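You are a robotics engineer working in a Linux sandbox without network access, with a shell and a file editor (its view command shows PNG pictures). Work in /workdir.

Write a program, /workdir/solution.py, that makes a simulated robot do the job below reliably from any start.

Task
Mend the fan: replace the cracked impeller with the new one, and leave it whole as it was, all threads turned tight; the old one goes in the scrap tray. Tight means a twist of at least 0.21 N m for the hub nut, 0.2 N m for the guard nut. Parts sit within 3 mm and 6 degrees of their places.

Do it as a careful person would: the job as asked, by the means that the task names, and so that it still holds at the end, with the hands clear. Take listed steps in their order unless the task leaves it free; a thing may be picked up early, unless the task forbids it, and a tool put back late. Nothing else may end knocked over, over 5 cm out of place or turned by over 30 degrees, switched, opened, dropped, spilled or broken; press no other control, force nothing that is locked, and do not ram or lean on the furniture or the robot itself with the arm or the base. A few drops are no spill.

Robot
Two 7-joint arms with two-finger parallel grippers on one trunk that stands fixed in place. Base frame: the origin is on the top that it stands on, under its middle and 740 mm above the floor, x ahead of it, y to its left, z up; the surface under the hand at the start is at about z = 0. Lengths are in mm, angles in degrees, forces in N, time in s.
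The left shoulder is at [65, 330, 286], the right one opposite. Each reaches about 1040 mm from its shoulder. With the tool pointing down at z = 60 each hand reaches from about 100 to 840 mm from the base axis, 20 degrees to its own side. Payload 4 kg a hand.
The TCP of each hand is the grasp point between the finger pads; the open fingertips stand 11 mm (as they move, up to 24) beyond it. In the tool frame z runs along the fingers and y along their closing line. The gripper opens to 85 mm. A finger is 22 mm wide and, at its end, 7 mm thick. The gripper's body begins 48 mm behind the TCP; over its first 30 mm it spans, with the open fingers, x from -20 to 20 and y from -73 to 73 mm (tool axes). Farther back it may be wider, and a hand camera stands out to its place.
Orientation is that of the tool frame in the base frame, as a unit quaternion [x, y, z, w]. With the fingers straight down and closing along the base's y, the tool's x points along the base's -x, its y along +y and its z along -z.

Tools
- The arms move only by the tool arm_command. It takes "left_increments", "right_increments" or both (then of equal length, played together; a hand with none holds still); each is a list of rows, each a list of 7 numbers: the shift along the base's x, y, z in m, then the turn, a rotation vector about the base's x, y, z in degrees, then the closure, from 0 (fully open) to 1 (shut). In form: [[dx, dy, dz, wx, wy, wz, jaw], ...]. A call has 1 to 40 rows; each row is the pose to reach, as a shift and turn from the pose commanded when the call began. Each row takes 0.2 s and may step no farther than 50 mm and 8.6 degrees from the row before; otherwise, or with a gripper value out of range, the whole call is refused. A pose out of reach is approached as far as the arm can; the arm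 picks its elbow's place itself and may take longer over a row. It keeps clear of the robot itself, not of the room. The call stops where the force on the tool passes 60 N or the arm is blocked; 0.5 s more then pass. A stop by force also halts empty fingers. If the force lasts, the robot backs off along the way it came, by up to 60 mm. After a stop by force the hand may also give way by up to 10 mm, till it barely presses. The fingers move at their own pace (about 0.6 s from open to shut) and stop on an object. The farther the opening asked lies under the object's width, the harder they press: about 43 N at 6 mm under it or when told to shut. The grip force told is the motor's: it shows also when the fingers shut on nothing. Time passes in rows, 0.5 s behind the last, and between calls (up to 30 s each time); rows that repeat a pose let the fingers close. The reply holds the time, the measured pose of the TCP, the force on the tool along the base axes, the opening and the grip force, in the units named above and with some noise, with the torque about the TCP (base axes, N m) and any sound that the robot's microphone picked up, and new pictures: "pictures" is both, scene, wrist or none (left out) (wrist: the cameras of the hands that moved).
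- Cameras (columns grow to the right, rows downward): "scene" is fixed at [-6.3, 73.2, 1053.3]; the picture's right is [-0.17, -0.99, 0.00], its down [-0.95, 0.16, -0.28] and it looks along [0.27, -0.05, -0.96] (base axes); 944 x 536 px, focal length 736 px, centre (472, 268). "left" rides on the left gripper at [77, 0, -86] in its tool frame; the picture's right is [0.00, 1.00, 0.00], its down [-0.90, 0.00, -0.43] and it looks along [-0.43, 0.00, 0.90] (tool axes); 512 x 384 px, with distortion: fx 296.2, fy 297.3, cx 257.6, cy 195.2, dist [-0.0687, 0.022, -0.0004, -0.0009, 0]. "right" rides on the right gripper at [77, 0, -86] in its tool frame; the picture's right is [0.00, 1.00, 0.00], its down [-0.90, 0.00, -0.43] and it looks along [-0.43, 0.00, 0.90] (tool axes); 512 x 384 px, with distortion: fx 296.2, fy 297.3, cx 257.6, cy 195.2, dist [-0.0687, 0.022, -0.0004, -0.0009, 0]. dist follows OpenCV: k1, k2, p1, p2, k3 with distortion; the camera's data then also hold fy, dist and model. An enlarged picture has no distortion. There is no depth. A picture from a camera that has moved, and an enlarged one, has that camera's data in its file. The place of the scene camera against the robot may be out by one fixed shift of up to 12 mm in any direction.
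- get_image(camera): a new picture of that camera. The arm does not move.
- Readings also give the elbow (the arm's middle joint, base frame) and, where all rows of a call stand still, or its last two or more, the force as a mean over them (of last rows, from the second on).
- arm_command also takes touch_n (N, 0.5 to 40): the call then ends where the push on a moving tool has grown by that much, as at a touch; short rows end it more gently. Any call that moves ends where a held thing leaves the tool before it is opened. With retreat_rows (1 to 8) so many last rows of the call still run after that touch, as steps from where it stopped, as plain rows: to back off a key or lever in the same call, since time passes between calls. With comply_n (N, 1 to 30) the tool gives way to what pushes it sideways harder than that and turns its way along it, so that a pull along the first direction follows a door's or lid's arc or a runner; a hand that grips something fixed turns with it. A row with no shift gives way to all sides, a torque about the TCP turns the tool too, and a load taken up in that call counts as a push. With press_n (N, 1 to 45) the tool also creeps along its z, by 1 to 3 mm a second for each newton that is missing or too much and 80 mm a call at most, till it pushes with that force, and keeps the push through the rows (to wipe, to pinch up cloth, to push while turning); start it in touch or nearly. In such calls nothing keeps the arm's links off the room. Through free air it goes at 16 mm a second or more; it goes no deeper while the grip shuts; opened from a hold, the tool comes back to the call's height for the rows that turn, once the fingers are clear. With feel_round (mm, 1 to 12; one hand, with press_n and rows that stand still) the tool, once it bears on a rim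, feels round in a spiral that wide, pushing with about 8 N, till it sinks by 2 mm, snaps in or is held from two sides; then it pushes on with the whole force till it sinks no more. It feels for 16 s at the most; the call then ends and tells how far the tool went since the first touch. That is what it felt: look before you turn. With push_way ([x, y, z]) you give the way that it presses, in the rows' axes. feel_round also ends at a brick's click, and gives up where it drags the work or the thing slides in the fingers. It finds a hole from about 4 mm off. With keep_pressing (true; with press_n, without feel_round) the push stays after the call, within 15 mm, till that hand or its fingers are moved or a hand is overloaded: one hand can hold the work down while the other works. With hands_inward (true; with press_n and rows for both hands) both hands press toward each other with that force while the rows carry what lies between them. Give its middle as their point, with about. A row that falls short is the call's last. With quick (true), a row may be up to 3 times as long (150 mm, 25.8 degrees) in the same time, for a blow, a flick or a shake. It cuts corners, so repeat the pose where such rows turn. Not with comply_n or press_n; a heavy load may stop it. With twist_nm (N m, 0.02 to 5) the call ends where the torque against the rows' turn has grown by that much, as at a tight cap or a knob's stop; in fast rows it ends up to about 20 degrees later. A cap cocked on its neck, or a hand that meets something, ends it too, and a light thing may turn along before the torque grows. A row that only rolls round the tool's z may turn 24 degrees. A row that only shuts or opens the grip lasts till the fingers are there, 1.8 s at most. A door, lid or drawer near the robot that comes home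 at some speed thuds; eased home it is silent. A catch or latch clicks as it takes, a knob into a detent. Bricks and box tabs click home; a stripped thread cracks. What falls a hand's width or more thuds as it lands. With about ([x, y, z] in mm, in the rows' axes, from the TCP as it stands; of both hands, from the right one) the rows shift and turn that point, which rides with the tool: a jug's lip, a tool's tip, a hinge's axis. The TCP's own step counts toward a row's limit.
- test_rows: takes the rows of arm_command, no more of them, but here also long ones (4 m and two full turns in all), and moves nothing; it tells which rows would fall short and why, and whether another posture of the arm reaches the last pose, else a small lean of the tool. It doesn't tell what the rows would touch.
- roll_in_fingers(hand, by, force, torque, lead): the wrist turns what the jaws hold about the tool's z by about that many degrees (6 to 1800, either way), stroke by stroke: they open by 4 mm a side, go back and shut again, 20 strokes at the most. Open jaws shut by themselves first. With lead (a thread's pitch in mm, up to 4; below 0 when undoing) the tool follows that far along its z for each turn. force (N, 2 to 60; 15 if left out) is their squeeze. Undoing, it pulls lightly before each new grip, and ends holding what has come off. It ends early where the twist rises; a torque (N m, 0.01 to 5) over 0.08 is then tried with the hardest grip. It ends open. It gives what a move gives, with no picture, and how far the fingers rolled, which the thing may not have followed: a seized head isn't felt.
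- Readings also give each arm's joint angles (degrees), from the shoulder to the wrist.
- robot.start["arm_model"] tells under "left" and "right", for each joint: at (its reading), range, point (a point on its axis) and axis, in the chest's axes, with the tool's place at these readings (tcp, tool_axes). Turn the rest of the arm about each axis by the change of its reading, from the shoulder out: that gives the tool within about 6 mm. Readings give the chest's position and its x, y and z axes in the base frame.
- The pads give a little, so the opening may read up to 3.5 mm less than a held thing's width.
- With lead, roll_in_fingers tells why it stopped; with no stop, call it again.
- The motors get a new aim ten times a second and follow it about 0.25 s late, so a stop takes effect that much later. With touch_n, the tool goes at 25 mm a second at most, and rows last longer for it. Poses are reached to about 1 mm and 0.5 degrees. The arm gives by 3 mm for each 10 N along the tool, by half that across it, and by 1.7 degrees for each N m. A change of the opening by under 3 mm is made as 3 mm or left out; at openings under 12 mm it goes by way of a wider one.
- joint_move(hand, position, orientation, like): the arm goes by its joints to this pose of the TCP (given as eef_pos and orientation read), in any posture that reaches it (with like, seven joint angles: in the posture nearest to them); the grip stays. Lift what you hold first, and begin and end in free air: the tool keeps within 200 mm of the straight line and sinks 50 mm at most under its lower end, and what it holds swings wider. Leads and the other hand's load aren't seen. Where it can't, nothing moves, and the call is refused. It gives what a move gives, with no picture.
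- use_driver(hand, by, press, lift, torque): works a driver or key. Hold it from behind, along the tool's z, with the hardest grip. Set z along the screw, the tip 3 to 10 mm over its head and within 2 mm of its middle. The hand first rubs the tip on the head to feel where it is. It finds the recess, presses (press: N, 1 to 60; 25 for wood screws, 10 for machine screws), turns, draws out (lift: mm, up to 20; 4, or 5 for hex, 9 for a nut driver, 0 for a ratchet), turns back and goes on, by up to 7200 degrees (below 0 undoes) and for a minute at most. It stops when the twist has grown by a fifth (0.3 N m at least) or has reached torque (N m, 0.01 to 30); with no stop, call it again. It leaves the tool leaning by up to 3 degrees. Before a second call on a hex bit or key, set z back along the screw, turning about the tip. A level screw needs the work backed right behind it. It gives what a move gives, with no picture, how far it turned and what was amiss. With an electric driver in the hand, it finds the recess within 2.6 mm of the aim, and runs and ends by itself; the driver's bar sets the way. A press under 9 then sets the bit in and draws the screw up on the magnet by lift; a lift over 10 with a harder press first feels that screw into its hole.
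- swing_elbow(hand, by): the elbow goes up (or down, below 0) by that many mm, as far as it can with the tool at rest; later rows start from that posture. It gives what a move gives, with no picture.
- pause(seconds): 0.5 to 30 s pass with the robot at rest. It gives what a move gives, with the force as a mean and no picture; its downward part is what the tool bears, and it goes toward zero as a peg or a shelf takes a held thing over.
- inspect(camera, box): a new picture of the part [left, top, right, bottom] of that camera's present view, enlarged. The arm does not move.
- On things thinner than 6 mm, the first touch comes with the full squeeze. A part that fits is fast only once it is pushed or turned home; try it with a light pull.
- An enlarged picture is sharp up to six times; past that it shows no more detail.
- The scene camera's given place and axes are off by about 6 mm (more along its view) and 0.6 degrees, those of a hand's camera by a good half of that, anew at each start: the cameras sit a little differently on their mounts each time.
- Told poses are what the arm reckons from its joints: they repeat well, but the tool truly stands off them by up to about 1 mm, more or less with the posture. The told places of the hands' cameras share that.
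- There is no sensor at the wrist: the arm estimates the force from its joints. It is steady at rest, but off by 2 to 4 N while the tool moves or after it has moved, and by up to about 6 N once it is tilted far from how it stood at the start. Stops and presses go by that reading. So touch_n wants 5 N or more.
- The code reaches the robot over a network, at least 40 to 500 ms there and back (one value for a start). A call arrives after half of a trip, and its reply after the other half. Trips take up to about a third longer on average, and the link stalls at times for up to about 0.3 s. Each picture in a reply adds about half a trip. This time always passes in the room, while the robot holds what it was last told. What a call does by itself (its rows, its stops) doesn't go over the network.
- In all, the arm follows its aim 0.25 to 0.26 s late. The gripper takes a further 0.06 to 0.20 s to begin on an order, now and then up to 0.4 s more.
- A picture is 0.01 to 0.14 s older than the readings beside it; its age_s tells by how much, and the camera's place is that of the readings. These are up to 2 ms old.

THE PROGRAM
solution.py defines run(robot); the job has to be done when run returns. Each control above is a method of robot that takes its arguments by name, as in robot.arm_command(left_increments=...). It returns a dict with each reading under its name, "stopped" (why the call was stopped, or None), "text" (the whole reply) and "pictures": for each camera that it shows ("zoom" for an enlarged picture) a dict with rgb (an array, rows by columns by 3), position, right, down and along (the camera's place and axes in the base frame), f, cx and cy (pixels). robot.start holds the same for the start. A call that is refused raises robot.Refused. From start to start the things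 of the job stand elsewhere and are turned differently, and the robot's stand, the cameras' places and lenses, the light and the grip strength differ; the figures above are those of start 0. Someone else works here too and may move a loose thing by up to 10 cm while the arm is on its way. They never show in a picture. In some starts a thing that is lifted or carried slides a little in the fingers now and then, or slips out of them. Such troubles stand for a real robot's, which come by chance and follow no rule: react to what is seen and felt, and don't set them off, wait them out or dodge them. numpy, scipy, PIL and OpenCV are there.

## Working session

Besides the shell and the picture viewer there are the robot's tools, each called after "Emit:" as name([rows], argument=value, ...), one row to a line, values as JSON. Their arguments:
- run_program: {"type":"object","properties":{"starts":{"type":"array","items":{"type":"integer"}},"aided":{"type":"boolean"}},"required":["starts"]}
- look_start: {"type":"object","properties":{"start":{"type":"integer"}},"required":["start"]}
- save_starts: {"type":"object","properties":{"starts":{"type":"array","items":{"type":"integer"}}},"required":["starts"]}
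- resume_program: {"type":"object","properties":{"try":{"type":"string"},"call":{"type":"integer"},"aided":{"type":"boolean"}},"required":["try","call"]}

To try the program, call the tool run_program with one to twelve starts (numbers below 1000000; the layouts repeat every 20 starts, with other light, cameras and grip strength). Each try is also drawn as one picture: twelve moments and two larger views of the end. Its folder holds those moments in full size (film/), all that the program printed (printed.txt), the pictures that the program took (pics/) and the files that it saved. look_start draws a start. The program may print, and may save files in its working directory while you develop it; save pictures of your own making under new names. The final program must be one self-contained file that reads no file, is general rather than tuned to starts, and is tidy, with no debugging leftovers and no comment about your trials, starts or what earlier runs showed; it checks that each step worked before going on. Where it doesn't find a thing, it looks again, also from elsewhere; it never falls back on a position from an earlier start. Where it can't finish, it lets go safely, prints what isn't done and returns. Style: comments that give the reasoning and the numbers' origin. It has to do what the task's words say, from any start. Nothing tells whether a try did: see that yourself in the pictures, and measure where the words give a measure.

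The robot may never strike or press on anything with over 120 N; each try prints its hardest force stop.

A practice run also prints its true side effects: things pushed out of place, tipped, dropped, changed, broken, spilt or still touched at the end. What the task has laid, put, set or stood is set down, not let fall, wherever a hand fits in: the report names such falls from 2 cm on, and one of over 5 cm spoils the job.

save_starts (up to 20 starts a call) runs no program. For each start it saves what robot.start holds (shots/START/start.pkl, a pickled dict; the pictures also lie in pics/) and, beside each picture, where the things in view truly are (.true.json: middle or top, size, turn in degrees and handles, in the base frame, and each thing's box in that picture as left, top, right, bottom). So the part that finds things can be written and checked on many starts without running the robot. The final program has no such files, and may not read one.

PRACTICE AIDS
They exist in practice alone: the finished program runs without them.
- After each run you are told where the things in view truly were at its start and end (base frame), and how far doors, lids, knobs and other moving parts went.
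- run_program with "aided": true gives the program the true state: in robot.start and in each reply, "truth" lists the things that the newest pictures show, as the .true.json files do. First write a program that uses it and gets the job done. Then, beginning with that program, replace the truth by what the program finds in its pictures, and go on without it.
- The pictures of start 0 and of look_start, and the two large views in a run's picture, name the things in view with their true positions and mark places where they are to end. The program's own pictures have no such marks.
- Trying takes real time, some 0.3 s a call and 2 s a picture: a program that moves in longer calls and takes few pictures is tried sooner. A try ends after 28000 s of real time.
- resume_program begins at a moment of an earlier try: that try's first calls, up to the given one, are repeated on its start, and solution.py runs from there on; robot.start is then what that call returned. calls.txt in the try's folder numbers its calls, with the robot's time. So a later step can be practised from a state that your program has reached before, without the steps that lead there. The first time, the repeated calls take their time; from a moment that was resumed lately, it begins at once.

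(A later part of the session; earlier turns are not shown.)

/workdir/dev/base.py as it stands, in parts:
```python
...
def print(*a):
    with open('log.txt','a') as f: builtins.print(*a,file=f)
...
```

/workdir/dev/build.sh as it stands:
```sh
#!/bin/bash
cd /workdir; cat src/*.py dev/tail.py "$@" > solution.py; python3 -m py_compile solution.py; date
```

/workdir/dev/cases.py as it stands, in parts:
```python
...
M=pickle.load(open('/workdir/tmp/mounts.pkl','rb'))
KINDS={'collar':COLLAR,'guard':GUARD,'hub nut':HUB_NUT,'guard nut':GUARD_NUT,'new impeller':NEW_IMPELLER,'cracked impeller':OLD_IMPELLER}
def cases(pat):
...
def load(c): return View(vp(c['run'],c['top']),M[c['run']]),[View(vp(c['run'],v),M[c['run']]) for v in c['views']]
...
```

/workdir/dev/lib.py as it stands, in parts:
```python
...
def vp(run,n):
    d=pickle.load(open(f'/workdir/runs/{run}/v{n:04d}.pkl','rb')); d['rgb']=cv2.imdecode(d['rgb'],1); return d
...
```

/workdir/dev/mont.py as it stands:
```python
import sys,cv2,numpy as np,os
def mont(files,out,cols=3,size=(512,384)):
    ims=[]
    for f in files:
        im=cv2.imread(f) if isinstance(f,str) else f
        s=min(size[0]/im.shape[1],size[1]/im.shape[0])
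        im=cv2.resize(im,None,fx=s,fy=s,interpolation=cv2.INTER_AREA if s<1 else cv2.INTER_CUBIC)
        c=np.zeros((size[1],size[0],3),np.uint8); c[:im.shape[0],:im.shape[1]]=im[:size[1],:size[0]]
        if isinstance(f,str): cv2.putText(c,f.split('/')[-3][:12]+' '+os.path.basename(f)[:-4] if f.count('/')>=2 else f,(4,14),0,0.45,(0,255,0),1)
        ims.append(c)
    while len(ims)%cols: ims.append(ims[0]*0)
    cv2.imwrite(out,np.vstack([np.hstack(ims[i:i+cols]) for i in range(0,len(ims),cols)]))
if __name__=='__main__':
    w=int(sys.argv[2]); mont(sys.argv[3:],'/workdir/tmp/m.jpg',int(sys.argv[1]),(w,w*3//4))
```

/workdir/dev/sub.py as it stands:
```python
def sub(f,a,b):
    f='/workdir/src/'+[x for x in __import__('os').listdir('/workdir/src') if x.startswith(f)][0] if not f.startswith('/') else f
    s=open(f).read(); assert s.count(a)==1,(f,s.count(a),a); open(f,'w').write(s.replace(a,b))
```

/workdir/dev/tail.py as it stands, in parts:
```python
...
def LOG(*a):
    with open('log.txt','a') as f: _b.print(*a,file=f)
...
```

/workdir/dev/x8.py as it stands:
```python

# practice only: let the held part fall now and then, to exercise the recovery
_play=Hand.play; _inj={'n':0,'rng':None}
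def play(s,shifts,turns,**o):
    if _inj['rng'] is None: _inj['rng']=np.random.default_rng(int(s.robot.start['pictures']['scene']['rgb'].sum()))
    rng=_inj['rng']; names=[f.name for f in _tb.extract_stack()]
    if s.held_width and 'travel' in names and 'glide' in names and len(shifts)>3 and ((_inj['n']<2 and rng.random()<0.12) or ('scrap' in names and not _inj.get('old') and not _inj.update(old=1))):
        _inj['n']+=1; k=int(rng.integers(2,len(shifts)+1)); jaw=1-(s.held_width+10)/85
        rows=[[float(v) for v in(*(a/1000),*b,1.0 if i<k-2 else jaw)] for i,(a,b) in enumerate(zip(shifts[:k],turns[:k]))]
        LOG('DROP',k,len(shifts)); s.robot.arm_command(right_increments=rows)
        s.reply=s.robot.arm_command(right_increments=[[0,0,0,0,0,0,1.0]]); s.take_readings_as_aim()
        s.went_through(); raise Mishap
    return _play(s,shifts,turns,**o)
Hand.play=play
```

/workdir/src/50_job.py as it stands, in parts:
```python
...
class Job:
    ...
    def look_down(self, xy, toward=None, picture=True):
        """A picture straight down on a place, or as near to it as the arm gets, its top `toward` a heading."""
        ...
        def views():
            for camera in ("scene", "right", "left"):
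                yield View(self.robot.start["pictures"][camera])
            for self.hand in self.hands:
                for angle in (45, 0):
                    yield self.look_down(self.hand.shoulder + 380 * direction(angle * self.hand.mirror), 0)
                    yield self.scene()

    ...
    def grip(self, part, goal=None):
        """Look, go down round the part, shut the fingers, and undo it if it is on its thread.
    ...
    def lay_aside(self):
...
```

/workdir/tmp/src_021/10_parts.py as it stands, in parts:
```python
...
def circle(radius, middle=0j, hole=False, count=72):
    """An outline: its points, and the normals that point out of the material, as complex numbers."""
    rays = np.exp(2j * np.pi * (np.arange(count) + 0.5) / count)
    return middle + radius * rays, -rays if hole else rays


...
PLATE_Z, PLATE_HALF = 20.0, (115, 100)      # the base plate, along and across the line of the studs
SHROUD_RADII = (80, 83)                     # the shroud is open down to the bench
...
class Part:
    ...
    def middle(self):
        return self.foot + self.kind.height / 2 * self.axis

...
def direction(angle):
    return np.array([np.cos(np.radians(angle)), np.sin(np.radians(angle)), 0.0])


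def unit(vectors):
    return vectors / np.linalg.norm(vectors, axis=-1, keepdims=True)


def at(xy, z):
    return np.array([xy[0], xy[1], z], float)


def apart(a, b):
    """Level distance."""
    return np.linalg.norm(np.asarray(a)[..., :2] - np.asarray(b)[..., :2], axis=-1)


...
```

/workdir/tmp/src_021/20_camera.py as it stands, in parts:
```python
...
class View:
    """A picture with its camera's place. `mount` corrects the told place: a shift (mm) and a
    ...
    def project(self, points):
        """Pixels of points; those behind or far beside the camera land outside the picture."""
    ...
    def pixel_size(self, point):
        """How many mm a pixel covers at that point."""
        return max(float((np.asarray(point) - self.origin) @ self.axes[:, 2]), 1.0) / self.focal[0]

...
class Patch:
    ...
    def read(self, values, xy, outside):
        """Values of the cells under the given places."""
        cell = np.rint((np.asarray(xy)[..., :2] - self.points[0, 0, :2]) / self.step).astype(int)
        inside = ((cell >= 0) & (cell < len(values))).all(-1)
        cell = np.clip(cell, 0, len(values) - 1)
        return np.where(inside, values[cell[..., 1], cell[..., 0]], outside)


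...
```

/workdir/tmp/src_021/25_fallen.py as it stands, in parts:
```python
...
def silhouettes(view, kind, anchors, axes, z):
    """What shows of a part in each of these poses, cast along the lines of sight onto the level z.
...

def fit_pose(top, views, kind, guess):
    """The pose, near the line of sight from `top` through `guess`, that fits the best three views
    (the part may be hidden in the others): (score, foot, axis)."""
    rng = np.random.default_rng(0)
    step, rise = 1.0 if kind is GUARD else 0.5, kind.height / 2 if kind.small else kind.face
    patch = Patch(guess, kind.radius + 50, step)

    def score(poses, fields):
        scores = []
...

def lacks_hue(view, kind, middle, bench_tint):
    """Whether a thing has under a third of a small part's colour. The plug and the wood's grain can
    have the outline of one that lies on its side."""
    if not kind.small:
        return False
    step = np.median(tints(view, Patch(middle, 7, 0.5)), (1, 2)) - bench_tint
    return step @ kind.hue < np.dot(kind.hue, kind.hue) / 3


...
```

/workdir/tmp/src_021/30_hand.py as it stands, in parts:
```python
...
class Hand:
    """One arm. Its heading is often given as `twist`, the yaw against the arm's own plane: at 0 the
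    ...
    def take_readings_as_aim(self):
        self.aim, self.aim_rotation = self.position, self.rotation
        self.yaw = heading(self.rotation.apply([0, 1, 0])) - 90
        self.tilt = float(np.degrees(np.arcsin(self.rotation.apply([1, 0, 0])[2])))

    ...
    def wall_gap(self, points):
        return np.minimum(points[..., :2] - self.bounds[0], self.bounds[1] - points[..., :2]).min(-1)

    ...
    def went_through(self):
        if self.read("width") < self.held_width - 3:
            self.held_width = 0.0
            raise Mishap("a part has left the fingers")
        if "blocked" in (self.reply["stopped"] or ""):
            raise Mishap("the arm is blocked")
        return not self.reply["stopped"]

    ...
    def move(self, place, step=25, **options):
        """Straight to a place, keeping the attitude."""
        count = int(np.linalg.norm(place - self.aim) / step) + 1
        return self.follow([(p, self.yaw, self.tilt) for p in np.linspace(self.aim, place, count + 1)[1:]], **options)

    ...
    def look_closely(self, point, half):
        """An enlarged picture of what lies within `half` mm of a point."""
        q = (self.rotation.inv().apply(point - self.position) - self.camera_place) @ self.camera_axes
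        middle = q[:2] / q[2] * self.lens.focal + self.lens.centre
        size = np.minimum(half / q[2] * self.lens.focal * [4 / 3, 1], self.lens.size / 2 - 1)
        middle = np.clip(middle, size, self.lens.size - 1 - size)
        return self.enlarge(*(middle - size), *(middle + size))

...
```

```bash
cd /workdir/dev && cat lib.py | head -30; cat > t21.py <<'E'
from cases import *
import collections
C=[c for p in('016','017','018','020','021','022') for c in cases(p)]
print(len(C),collections.Counter((c['name'],c['true'] is not None) for c in C))
print(collections.Counter((c['name']) for c in C if c['true'] is None and c['old']>0.6))
for c in C:
    if c['true'] is not None and c['old']<0.88: print(c['run'],c['name'],c['views'][0],c['old'],c['true'])
pickle.dump([{k:v for k,v in c.items() if k!='kind'} for c in C],open('/workdir/tmp/cases.pkl','wb'))
E
OMP_NUM_THREADS=1 python3 t21.py
```

```text
import glob,json,pickle,sys,os
sys.path.insert(0,'/workdir/dev')
for _f in sorted(glob.glob('/workdir/src/*.py')): exec(compile(open(_f).read(),_f,'exec'))
from mont import mont
def pic(path):
    path=glob.glob(path if path.endswith('.png') else path+'*.png')[0]
    d=json.load(open(path[:-4]+'.json')); d['rgb']=cv2.imread(path)[...,::-1].copy(); return d
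def rp(run,n): return pic(glob.glob(f'/workdir/runs/{run:03d}_*')[0]+f'/pics/{n:03d}_')
np.set_printoptions(precision=2,suppress=True,linewidth=160)
def vp(run,n):
    d=pickle.load(open(f'/workdir/runs/{run}/v{n:04d}.pkl','rb')); d['rgb']=cv2.imdecode(d['rgb'],1); return d
def vids(run): return sorted(int(os.path.basename(f)[1:5]) for f in glob.glob(f'/workdir/runs/{run}/v*.pkl'))
class FakeRobot:
    def __init__(s,n): s.start=pickle.load(open(f'/workdir/shots/{n%20}/start.pkl','rb'))
663 Counter({('guard nut', False): 165, ('hub nut', False): 117, ('collar', False): 100, ('guard nut', True): 90, ('cracked impeller', False): 46, ('hub nut', True): 38, ('cracked impeller', True): 33, ('collar', True): 23, ('new impeller', True): 22, ('guard', True): 19, ('new impeller', False): 8, ('guard', False): 2})
Counter({'guard nut': 47, 'collar': 27, 'cracked impeller': 19, 'hub nut': 14, 'guard': 2, 'new impeller': 2})
016_start1 hub nut 473 0.6 (array([ 361., -207.,   14.]), 90.0)
016_start1 hub nut 714 0.62 (array([ 365., -421.,   14.]), 90.0)
016_start1 hub nut 844 0.61 (array([ 365., -420.,   14.]), 90.0)
016_start12 hub nut 408 0.78 (array([ 381., -163.,   14.]), 90.0)
016_start12 hub nut 465 0.8 (array([ 378., -166.,   14.]), 90.0)
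016_start12 collar 1148 0.7 (array([464., 138.,  14.]), 90.0)
016_start12 collar 1189 0.86 (array([464., 138.,  14.]), 90.0)
016_start14 guard 242 0.84 (array([ 351., -274.,   68.]), 45.0)
016_start16 guard 179 0.87 (array([ 416., -394.,   22.]), 7.0)
016_start20 hub nut 325 0.71 (array([269.,  80.,  14.]), 90.0)
016_start20 hub nut 804 0.59 (array([ 584., -401.,   14.]), 90.0)
016_start20 hub nut 887 0.62 (array([ 584., -401.,   14.]), 90.0)
016_start6 guard nut 236 0.87 (array([ 350., -285.,   13.]), 90.0)
016_start6 guard nut 281 0.87 (array([ 350., -285.,   13.]), 90.0)
017_start21 guard nut 166 0.56 (array([ 325., -120.,  113.]), 0.0)
017_start24 guard 181 0.82 (array([327.,  54., 122.]), 6.0)
017_start24 collar 451 0.0 (array([348.,  18.,  55.]), 2.0)
017_start24 collar 492 0.0 (array([348.,  18.,  55.]), 2.0)
017_start28 guard nut 177 0.68 (array([ 325., -170.,  113.]), 0.0)
017_start28 guard nut 382 0.85 (array([ 370., -298.,   24.]), 0.0)
017_start28 collar 780 0.8 (array([ 365., -606.,   14.]), 90.0)
017_start28 hub nut 868 0.69 (array([255., -44.,   8.]), 0.0)
017_start28 hub nut 1073 0.66 (array([255., -44.,   8.]), 0.0)
017_start30 cracked impeller 565 0.45 (array([285.,  93.,  74.]), 73.0)
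017_start38 hub nut 283 0.87 (array([ 338., -121.,   14.]), 90.0)
017_start39 guard 187 0.84 (array([ 357., -395.,   22.]), 7.0)
017_start40 guard 200 0.84 (array([333.,   5., 111.]), 0.0)
017_start40 hub nut 433 0.85 (array([259.,  62.,  14.]), 90.0)
020_start24 guard 188 0.85 (array([ 344., -217.,   23.]), 8.0)
020_start24 guard 214 0.87 (array([ 344., -218.,   23.]), 8.0)
020_start31 guard 176 0.68 (array([ 312., -195.,   97.]), 28.0)
020_start39 guard 215 0.82 (array([ 418., -323.,   29.]), 13.0)
020_start39 guard 246 0.86 (array([ 418., -330.,   29.]), 12.0)
020_start39 guard 580 0.83 (array([331., -16., 129.]), 13.0)
020_start45 hub nut 510 0.83 (array([ 732., -366.,   14.]), 90.0)
020_start45 hub nut 570 0.87 (array([ 524., -400.,   14.]), 90.0)
020_start56 hub nut 255 0.7 (array([ 432., -408.,    8.]), 0.0)
020_start56 guard 532 0.86 (array([ 364., -231.,   94.]), 39.0)
020_start56 guard 564 0.85 (array([ 347., -325.,   24.]), 8.0)
021_start45 hub nut 434 0.77 (array([262., -43.,   8.]), 0.0)
021_start48 guard 188 0.83 (array([ 347., -423.,   24.]), 7.0)
021_start48 guard 503 0.85 (array([ 234., -568.,   11.]), 0.0)
021_start49 hub nut 304 0.0 (array([ 262., -319.,    8.]), 0.0)
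021_start49 hub nut 443 0.8 (array([ 262., -319.,    8.]), 0.0)
021_start61 cracked impeller 442 0.73 (array([ 170., -514.,   14.]), 180.0)
021_start61 cracked impeller 524 0.72 (array([ 170., -514.,   14.]), 180.0)
022_start63 hub nut 475 0.83 (array([ 645., -575.,   14.]), 90.0)
022_start72 guard nut 119 0.76 (array([ 348., -253.,   13.]), 90.0)
022_start72 guard nut 191 0.77 (array([ 348., -253.,   13.]), 90.0)
022_start72 guard nut 273 0.0 (array([ 348., -253.,   13.]), 90.0)
022_start72 guard nut 562 0.73 (array([ 325., -220.,  113.]), 0.0)
022_start72 guard nut 603 0.74 (array([ 325., -220.,  113.]), 0.0)
022_start72 guard nut 2269 0.72 (array([ 325., -220.,  113.]), 0.0)
022_start72 guard nut 2737 0.74 (array([ 325., -220.,  113.]), 0.0)
022_start74 guard nut 111 0.86 (array([ 348., -262.,   13.]), 90.0)
022_start74 collar 537 0.86 (array([ 257., -149.,    5.]), 180.0)
022_start74 collar 665 0.77 (array([ 254., -138.,   14.]), 90.0)
022_start79 guard 535 0.85 (array([ 339., -238.,   24.]), 7.0)
```

```bash
cd /workdir/dev && cat > t22.py <<'E'
from cases import *
import lib, multiprocessing as mp, time
cv2.setNumThreads(1)
C=pickle.load(open('/workdir/tmp/cases.pkl','rb'))
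for c in C: c['kind']=KINDS[c['name']]
C=[c for c in C if c['kind'].small and (c['true'] is not None or c['old']>0.52)]
sil=lib.silhouettes
def bal(view,kind,anchors,axes,z):
    p,n=sil(view,kind,anchors,axes,z); s=n**2; m=s.mean(1,keepdims=True)
    return p,np.sqrt((s-np.abs(s)*m)/(1-np.abs(m)**2))
def one(i):
    c=C[i]; top,views=load(c); k=c['kind']; out=[]
    d=[]
    for v in views:
        if all(apart(v.origin,o.origin)>40 for o in d): d.append(v)
    for f,vs in ((sil,views),(bal,d)):
        lib.silhouettes=f
        s,foot,axis=fit_pose(top,vs,k,c['guess']); mid=foot+k.height/2*axis
        out.append((s,mid,axis))
    return c['run'],c['name'],c['views'][0],c['true'],len(d),out
if __name__=='__main__':
    t=time.time(); print(len(C),flush=True)
    with mp.Pool(2) as p: R=p.map(one,range(len(C)),4)
    pickle.dump(R,open('/workdir/tmp/t22.pkl','wb')); print(time.time()-t)
E
OMP_NUM_THREADS=1 python3 t22.py
```

```text
294
348.0890862941742
```

```bash
cd /workdir/dev && cat > t23.py <<'E'
import pickle,numpy as np,sys
R=pickle.load(open('/workdir/tmp/t22.pkl','rb'))
for name in('guard nut','hub nut','collar'):
    print(name)
    for v in range(len(R[0][5])):
        T=[];F=[]
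        for run,n,i,t,nd,out in R:
            if n!=name: continue
            s,mid,ax=out[v]
            ok=t is not None and np.linalg.norm((mid-t[0])[:2])<6 and abs(abs(np.cos(np.radians(t[1])))-abs(ax[2]))<0.4
            (T if ok else F).append((int(round(100*s)),f'{run[1:3]}_{run[9:]}:{i}',mid[2]-t[0][2] if ok else 0,'u' if abs(ax[2])>.7 else 's'))
        T.sort(); F.sort(reverse=True)
        print(' ',v,len(T),'dz',np.percentile(np.abs([t[2] for t in T]),[50,90,100]).round(1),'T',*[f'{t[0]}{t[3]}' for t in T[:10]],'| F',*[f'{t[0]}{t[3]}' for t in F[:14]])
        print('      T',*[t[1] for t in T[:5]],'| F',*[t[1] for t in F[:7]])
E
python3 t23.py
```

```text
guard nut
  0 83 dz [0.9 3.  9. ] T 77s 78s 86u 87s 87s 87s 88u 88s 89s 91u | F 99s 98s 97u 96u 96u 95u 95u 95u 95u 95u 95u 95u 94u 92u
      T 22_72:191 22_72:119 17_28:382 16_6:236 16_6:281 | F 17_26:704 17_27:602 20_58:682 20_54:211 17_27:190 22_76:925 21_55:683
  1 84 dz [ 1.   2.3 15.6] T 32s 75s 78s 80s 83s 83s 84u 86u 86s 88s | F 96s 94u 93u 93u 93u 93u 93u 93u 92u 92u 92u 91u 90u 89u
      T 22_72:273 22_72:191 22_72:119 22_74:111 16_6:236 | F 17_26:704 20_52:187 20_54:211 17_31:175 17_27:190 17_26:654 17_26:230
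hub nut
  0 34 dz [ 0.9  2.3 32.5] T 70u 77u 78s 79s 81u 83s 83s 84s 86s 86s | F 77s 71s 70s 69s 69s 69s 68s 67s 66s 65s 65s 64s 64s 64s
      T 20_56:255 21_45:434 16_12:408 16_12:465 21_49:443 | F 16_10:619 16_20:294 16_1:854 17_28:868 16_1:864 16_1:755 16_20:304
  1 36 dz [ 0.9  2.7 14. ] T 57u 61s 63u 65s 66u 66u 68s 76u 82s 83s | F 72s 67s 64s 53s 52s 49s 47s 47s 47s 47s 46s 45s 43s 43s
      T 20_56:255 16_12:408 17_28:868 17_40:481 17_28:1073 | F 16_10:619 16_20:304 16_20:325 16_10:694 16_10:639 16_1:864 21_45:360
collar
  0 23 dz [1.1 1.7 3.5] T 77s 80s 84s 85u 86s 91s 99u 99u 99u 99u | F 101u 100u 100u 100u 97u 96u 81s 78s 77s 77s 74s 73s 72s 71s
      T 22_74:665 17_28:780 16_12:1148 22_74:537 16_12:1189 | F 17_26:431 22_74:490 21_60:377 17_27:311 20_55:333 20_55:439 22_77:760
  1 23 dz [0.6 1.7 2.3] T 76s 81s 86s 86u 88s 88s 94u 94u 98u 99u | F 101u 99u 98u 98u 98u 94u 66s 64u 64u 62u 61u 59s 59s 56s
      T 22_74:665 17_28:780 16_12:1148 22_74:537 16_12:1189 | F 17_26:431 17_27:311 22_74:490 21_60:377 20_55:333 20_55:439 22_77:1516
```

```bash
cd /workdir/dev && cat > t24.py <<'E'
from cases import *
R=pickle.load(open('/workdir/tmp/t22.pkl','rb')); ims=[]
for run,n,i,t,nd,out in sorted(R,key=lambda r:(r[1],-r[5][1][0])):
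    s,mid,ax=out[1]
    ok=t is not None and np.linalg.norm((mid-t[0])[:2])<6 and abs(abs(np.cos(np.radians(t[1])))-abs(ax[2]))<0.4
    if (ok and s>0.7) or not 0.56<s<0.88: continue
    vs=[View(vp(run,i+2*k),M[run]) for k in range(1)]; v=vs[0]; k=KINDS[n]
    p,_=silhouettes(v,k,mid[None],ax[None],mid[2]); px=v.project(np.stack([p.real,p.imag,0*p.real+mid[2]],-1))[0]
    im=v.rgb[...,::-1].copy()
    for q in px[::2]: cv2.circle(im,tuple(int(x) for x in q),1,(0,255,0),-1)
    c=v.project(mid); h=int(32/v.pixel_size(mid)); im=cv2.resize(cv2.getRectSubPix(im,(2*h,2*h),tuple(map(float,np.clip(c,0,v.size-1)))),(170,170))
    cv2.putText(im,f'{n[0]}{"T" if ok else ""} {out[0][0]:.2f}>{s:.2f} z{mid[2]:.0f}',(2,14),0,0.45,(0,255,255),1); cv2.putText(im,f'{run[1:3]}_{run[9:]}:{i} n{nd}',(2,164),0,0.45,(0,255,255),1); ims.append(im)
print(len(ims)); mont(ims,'/workdir/tmp/m.jpg',9,(170,170))
E
python3 t24.py
```

```text
24
```

View /workdir/tmp/m.jpg

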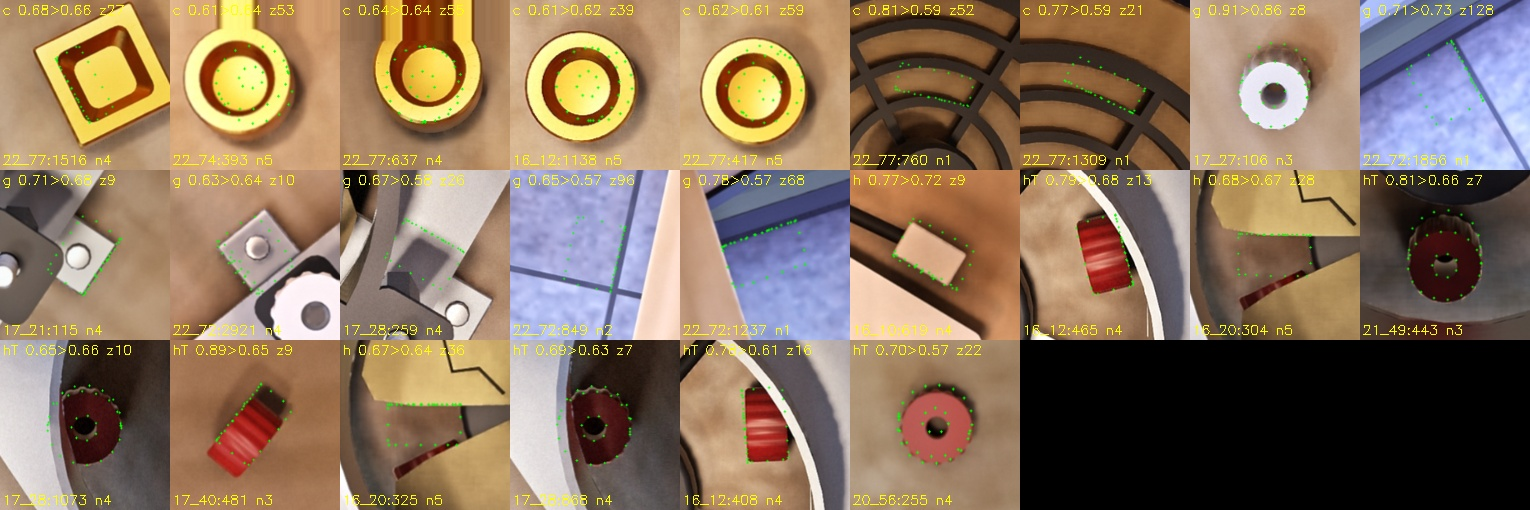

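```bash
cd /workdir/dev && cp ../tmp/t22.pkl ../tmp/t22a.pkl && cat > t25.py <<'E'
from cases import *
import lib, multiprocessing as mp, time
cv2.setNumThreads(1)
C=pickle.load(open('/workdir/tmp/cases.pkl','rb')); R=pickle.load(open('/workdir/tmp/t22a.pkl','rb'))
keep={(r[0],r[2]) for r in R if r[5][1][0]<0.87 and (r[5][0][0]>0.66 or r[5][1][0]>0.5) and r[4]>2}
for c in C: c['kind']=KINDS[c['name']]
C=[c for c in C if (c['run'],c['views'][0]) in keep]
sil=lib.silhouettes
src=open('/workdir/src/25_fallen.py').read(); src=src[src.index('def fit_pose'):src.index('def lacks_hue')].replace('[-3:]','[-NB:]'); exec(src,vars(lib))
def bal(g):
  def f(view,kind,anchors,axes,z):
    p,n=sil(view,kind,anchors,axes,z); s=n**2; m=s.mean(1,keepdims=True)
    return p,np.sqrt((s-g*np.abs(s)*m)/(1-g*np.abs(m)**2))
  return f
def one(i):
    c=C[i]; top,views=load(c); k=c['kind']; out=[]
    d=[]
    for v in views:
        if all(apart(v.origin,o.origin)>40 for o in d): d.append(v)
    for g,nb in ((0,(len(d)+1)//2),(1,(len(d)+1)//2),(0.6,(len(d)+1)//2)):
        lib.silhouettes=bal(g); lib.NB=nb
        s,foot,axis=lib.fit_pose(top,d,k,c['guess']); mid=foot+k.height/2*axis
        out.append((s,mid,axis))
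    return c['run'],c['name'],c['views'][0],c['true'],len(d),out
if __name__=='__main__':
    t=time.time(); print(len(C),flush=True)
    with mp.Pool(2) as p: R=p.map(one,range(len(C)),4)
    pickle.dump(R,open('/workdir/tmp/t22.pkl','wb')); print(time.time()-t)
E
OMP_NUM_THREADS=1 python3 t25.py; python3 t23.py
```

```text
74
120.4857120513916
guard nut
  0 8 dz [0.6 2.7 3.7] T 78s 78s 84s 84s 86s 86u 89s 92u | F 90u 72s 72s 71s 70s 68s 68s 67s 67s 65s 64s 63s 63s 58s
      T 22_72:119 22_72:191 16_6:281 22_74:111 16_6:236 | F 17_27:106 22_76:159 22_72:3075 17_21:115 22_74:101 22_72:685 17_28:259
  1 8 dz [1.1 2.4 2.8] T 80s 81s 85s 86s 86s 86u 89s 91u | F 90u 72s 71s 71s 70s 64s 64s 63s 61s 60s 58s 58s 58s 56s
      T 22_72:119 22_72:191 22_74:111 16_6:236 16_6:281 | F 17_27:106 17_21:115 22_72:2921 17_28:341 22_76:159 22_76:200 22_76:108
  2 8 dz [1.1 2.1 2.2] T 79s 79s 85s 85s 86s 86u 88s 91u | F 90u 72s 72s 68s 67s 66s 64s 64s 64s 60s 59s 59s 59s 58s
      T 22_72:119 22_72:191 16_6:281 22_74:111 16_6:236 | F 17_27:106 22_76:159 17_21:115 22_76:200 22_72:2921 22_76:108 22_74:101
hub nut
  0 13 dz [0.7 2.6 4.5] T 68u 73s 75u 78s 78u 79s 83s 87s 87s 88s | F 83s 72s 70s 69s 69s 69s 68s 67u 67s 67s 58s
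      T 17_28:1073 17_40:481 21_49:443 16_12:408 21_45:434 | F 16_10:619 16_20:294 16_1:854 17_28:868 16_1:864 16_1:755 16_20:304
  1 14 dz [1.5 2.5 2.8] T 65u 69u 72s 74s 75u 78u 80s 85s 87s 87s | F 78s 67s 65u 64s 62s 52s 52s 49s 47s 45s
      T 17_28:868 17_28:1073 17_40:481 16_12:408 21_49:443 | F 16_10:619 16_20:304 20_56:255 16_20:325 16_10:694 16_20:294 16_10:639
  2 14 dz [0.7 2.1 3.8] T 65u 67u 72s 75u 76s 78u 80s 84s 85s 86s | F 79s 67u 66s 63s 61s 60s 59s 58s 56s 54s
      T 17_28:868 17_28:1073 17_40:481 21_49:443 16_12:408 | F 16_10:619 20_56:255 16_20:304 16_10:694 16_20:325 16_20:294 16_1:864
collar
  0 4 dz [0.7 1.4 1.6] T 78s 80s 84s 88u | F 77s 75s 74s 72s 72s 71s 71s 70s 70s 69s 69u 67s 67u 66s
      T 22_74:665 17_28:780 16_12:1148 22_74:537 | F 16_12:612 22_77:1516 22_77:1385 22_74:1699 16_12:622 22_77:647 22_77:565
  1 4 dz [0.9 1.  1. ] T 77s 82s 86s 88u | F 71s 68u 67u 64u 62u 61u 56s 54s 52u 52s 50s 50s 43s 42s
      T 22_74:665 17_28:780 16_12:1148 22_74:537 | F 22_77:1516 22_77:637 22_74:1463 22_74:393 16_12:1138 22_77:417 22_77:647
  2 4 dz [0.6 1.3 1.6] T 78s 81s 85s 88u | F 66u 66u 65s 64u 63s 62u 62s 61s 60s 60s 60u 59s 57s 55s
      T 22_74:665 17_28:780 16_12:1148 22_74:537 | F 22_77:637 22_74:1463 22_77:1516 22_77:417 22_77:1385 22_74:393 16_12:612
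```

```bash
cd /workdir && python3 - <<'E'
import sys; sys.path.insert(0,'/workdir/dev')
from sub import sub
sub('25','''    if not kind.small:      # take out what they have in common, or rings seen edge on would fit any straight edge
        squares -= squares.mean(1, keepdims=True) * np.abs(squares.mean(1, keepdims=True))
    return points, np.sqrt(squares)
''','''    # Let all directions count alike, or circles seen edge on would fit any straight edge.
    common = squares.mean(1, keepdims=True)
    return points, np.sqrt((squares - np.abs(squares) * common) / np.maximum(1 - np.abs(common) ** 2, 0.5))
''')
sub('25','''that fits the best three views
    (the part may be hidden in the others)''','''that fits the better half of the
    views (the part may be hidden in the others)''')
sub('25','np.sort(scores, 0)[-3:]','np.sort(scores, 0)[len(views) // 2:]')
sub('50','''        views = []
        for shift in [np.zeros(3)] + [140 * direction(toward + angle) for angle in (0, 90, 180, 270)]:
            self.look_down(place + shift, toward, picture=False)
            views.append(hand.look_closely(place, kind.radius + 45))
''','''        views = []
        for shift in [np.zeros(3)] + [140 * direction(toward + angle) for angle in (0, 90, 180, 270)]:
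            self.look_down((views[0].origin if views else place) + shift, toward, picture=False)
            view = hand.look_closely(place, kind.radius + 45)
            if all(apart(view.origin, other.origin) > 40 for other in views):   # walls and reach may bar a side
                views.append(view)
''')
sub('50','''        # Shade or something in the way may hide its colour, but not in four views of the five.
        if sum(lacks_hue(view, kind, foot + kind.height / 2 * axis, self.bench.tint) for view in views) >= 4:
''','''        # Shade or something in the way may hide its colour, but two of the views have to show it.
        if sum(not lacks_hue(view, kind, foot + kind.height / 2 * axis, self.bench.tint) for view in views) < 2:
''')
sub('50','''        # It may lie on the bench, on the impeller or on top of the fan.
''','''        # It may lie on the bench, which begins at about x = 0, on the impeller or on top of the fan.
''')
sub('50','''hand.wall_gap(place) > 0]''','''min(place[0], hand.wall_gap(place)) > 0]''')
sub('10','27.5, 3, 14, 0.68','27.5, 3, 14, 0.62')
sub('10','27.5, 2, 14, 0.68','27.5, 2, 14, 0.74')
E
cd dev; cat > t26.py <<'E'
from cases import *
import multiprocessing as mp, time
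cv2.setNumThreads(1)
C=pickle.load(open('/workdir/tmp/cases.pkl','rb'))
for c in C: c['kind']=KINDS[c['name']]
C=[c for c in C if not c['kind'].small and (c['true'] is not None or c['old']>0.4)]
def one(i):
    c=C[i]; top,views=load(c); k=c['kind']; d=[]
    for v in views:
        if all(apart(v.origin,o.origin)>40 for o in d): d.append(v)
    s,foot,axis=fit_pose(top,d,k,c['guess'])
    return c['run'],c['name'],c['views'][0],c['true'],len(d),c['old'],s,foot+k.height/2*axis,axis
if __name__=='__main__':
    with mp.Pool(2) as p: R=p.map(one,range(len(C)),2)
    for name in('guard','cracked impeller','new impeller'):
        T=sorted((r[6],r[5],r[4],np.linalg.norm(r[7]-r[3][0]),np.degrees(np.arccos(r[8][2]))-min(r[3][1],180-r[3][1]),r[0][1:3]+r[0][9:]) for r in R if r[1]==name and r[3] is not None)
        F=sorted(((r[6],r[5],r[4],r[0][1:3]+'_'+r[0][9:]+':'+str(r[2])) for r in R if r[1]==name and r[3] is None),reverse=True)
        print(name,'T',*[f'{t[0]:.2f}({t[1]},n{t[2]})' for t in T[:7]]); print('  err',*[f'{t[3]:.0f}/{t[4]:.0f}' for t in T]); print('  F',*[f'{t[0]:.2f}({t[1]},n{t[2]},{t[3]})' for t in F[:9]])
E
OMP_NUM_THREADS=1 python3 t26.py
```

```text
guard T 0.75(0.85,n3) 0.76(0.68,n3) 0.77(0.85,n3) 0.78(0.87,n3) 0.80(0.84,n3) 0.82(0.83,n3) 0.82(0.87,n4)
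  err 3/4 3/-1 1/4 5/-7 2/1 0/1 3/2 2/-4 2/1 5/-1 2/-6 4/4 3/0 2/2 4/5 2/1 8/-6 4/-0 2/1
  F 0.90(0.9,n2,20_55:205) 0.86(0.88,n4,16_5:406)
cracked impeller T 0.46(0.45,n5) 0.70(0.72,n2) 0.75(0.73,n2) 0.93(0.89,n4) 0.94(0.94,n4) 0.94(0.95,n4) 0.95(0.95,n4)
  err 7/-18 8/7 16/11 51/50 3/-7 3/5 3/-6 2/-5 3/-5 4/-1 1/3 3/0 2/2 3/1 2/-4 2/-1 2/-8 2/0 3/1 2/1 10/10 1/-5 3/5 3/-0 3/4 2/-2 2/6 3/-0 5/7 1/-4 2/-1 5/-0 5/-1
  F 0.99(0.98,n4,22_78:716) 0.97(0.96,n5,22_74:434) 0.94(0.88,n4,20_52:515) 0.94(0.87,n4,20_52:454) 0.92(0.88,n4,20_52:382) 0.83(0.78,n2,17_30:1430) 0.83(0.82,n2,22_73:329) 0.82(0.81,n4,17_30:649) 0.81(0.79,n4,22_78:384)
new impeller T 0.95(0.95,n4) 0.96(0.95,n4) 0.96(0.95,n4) 0.97(0.96,n4) 0.98(0.98,n3) 0.98(0.99,n3) 0.99(0.98,n4)
  err 4/-2 2/-1 2/-3 3/1 2/-2 4/2 1/-2 3/4 2/-0 1/7 4/-2 3/-1 3/1 3/1 2/1 4/0 3/2 2/-2 4/0 2/1 5/2 1/1
  F 1.01(1.01,n3,20_52:647) 0.61(0.63,n5,20_57:330) 0.50(0.46,n5,20_57:340) 0.42(0.44,n3,21_47:425)
```

```bash
cd /workdir/dev && sed -e "s#^cv2.setNumThreads(1)#cv2.setNumThreads(1); exec(open('/workdir/tmp/src_021/25_fallen.py').read())#" -e "s/fit_pose(top,d,k/fit_pose(top,views,k/" -e "s/or c\['old'\]>0.4//" t26.py > t27.py && OMP_NUM_THREADS=1 python3 t27.py | grep err
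```

```text
  err 6/11 6/5 2/-4 2/1 3/2 3/0 1/1 4/5 2/2 5/4 1/5 6/4 2/2 3/3 2/2 3/1 0/-0 3/-0 2/1
  err 9/-19 3/2 10/3 51/48 3/-7 3/-6 3/0 4/3 2/-8 2/-7 1/2 3/-1 3/-3 2/-10 2/-0 2/-1 3/0 2/1 1/-4 15/6 2/3 13/-6 2/3 2/2 7/-1 2/-3 8/6 2/-0 1/-2 5/-1 10/4 4/-0 8/5
  err 3/-5 3/-0 2/1 2/-4 7/3 2/-2 3/2 3/-1 11/2 3/-2 2/5 4/2 5/4 2/4 3/-2 3/2 8/4 4/2 11/3 3/3 1/-1 2/3
```

```bash
cd /workdir && python3 - <<'E'
import sys; sys.path.insert(0,'/workdir/dev')
from sub import sub
sub('45','+ 80 * sum(abs','+ 200 * sum(abs')
sub('50','''        if self.grip(part):
            self.lay_aside()

    def scrap''','''        if not self.grip(part):
            return
        # What has fallen to the shroud's floor may reach under its wall, and has to be drawn out first.
        inward = self.bench.fan - at(part.middle, 0)
        under = np.linalg.norm(inward) + part.kind.span + 2 - SHROUD_RADII[0]
        if part.kind.small and part.middle[2] < PLATE_Z and 0 < under < part.kind.span:
            self.hand.move(self.hand.aim + under * unit(inward), step=2, touch_n=10)
        self.lay_aside()

    def scrap''')
E
cat > dev/x9.py <<'E'

# practice only: let the held part fall soon after the lift, as the natural slips do
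_play=Hand.play; _inj={'n':0,'rng':None}
def play(s,shifts,turns,**o):
    if _inj['rng'] is None: _inj['rng']=np.random.default_rng(int(s.robot.start['pictures']['scene']['rgb'].sum()))
    rng=_inj['rng']; names=[f.name for f in _tb.extract_stack()]
    if s.held_width and 'travel' in names and ('glide' in names or 'lift' in names) and len(shifts)>3 and _inj['n']<3 and rng.random()<0.15:
        _inj['n']+=1; k=int(rng.integers(2,min(len(shifts),10)+1)); jaw=1-(s.held_width+10)/85
        rows=[[float(v) for v in(*(a/1000),*b,1.0 if i<k-2 else jaw)] for i,(a,b) in enumerate(zip(shifts[:k],turns[:k]))]
        LOG('DROP',k,len(shifts)); s.robot.arm_command(right_increments=rows)
        s.reply=s.robot.arm_command(right_increments=[[0,0,0,0,0,0,1.0]]); s.take_readings_as_aim()
        s.went_through(); raise Mishap
    return _play(s,shifts,turns,**o)
Hand.play=play
E
cat > dev/x10.py <<'E'

# practice only: starts 72, 74 get the earlier drops again, the others the new kind
E
python3 - <<'E'
a=open('/workdir/dev/x8.py').read().replace('Hand.play=play','_playA=play')
b=open('/workdir/dev/x9.py').read().replace('Hand.play=play','_playB=play')
open('/workdir/dev/x10.py','w').write(a+b+'''
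_survey=Job.survey
def survey(s):
    _survey(s); Hand.play=_playA if abs(s.bench.fan[1]+120)<5 else _playB
Job.survey=survey
''')
E
dev/build.sh dev/x10.py
```

```text
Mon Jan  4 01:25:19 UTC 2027
```

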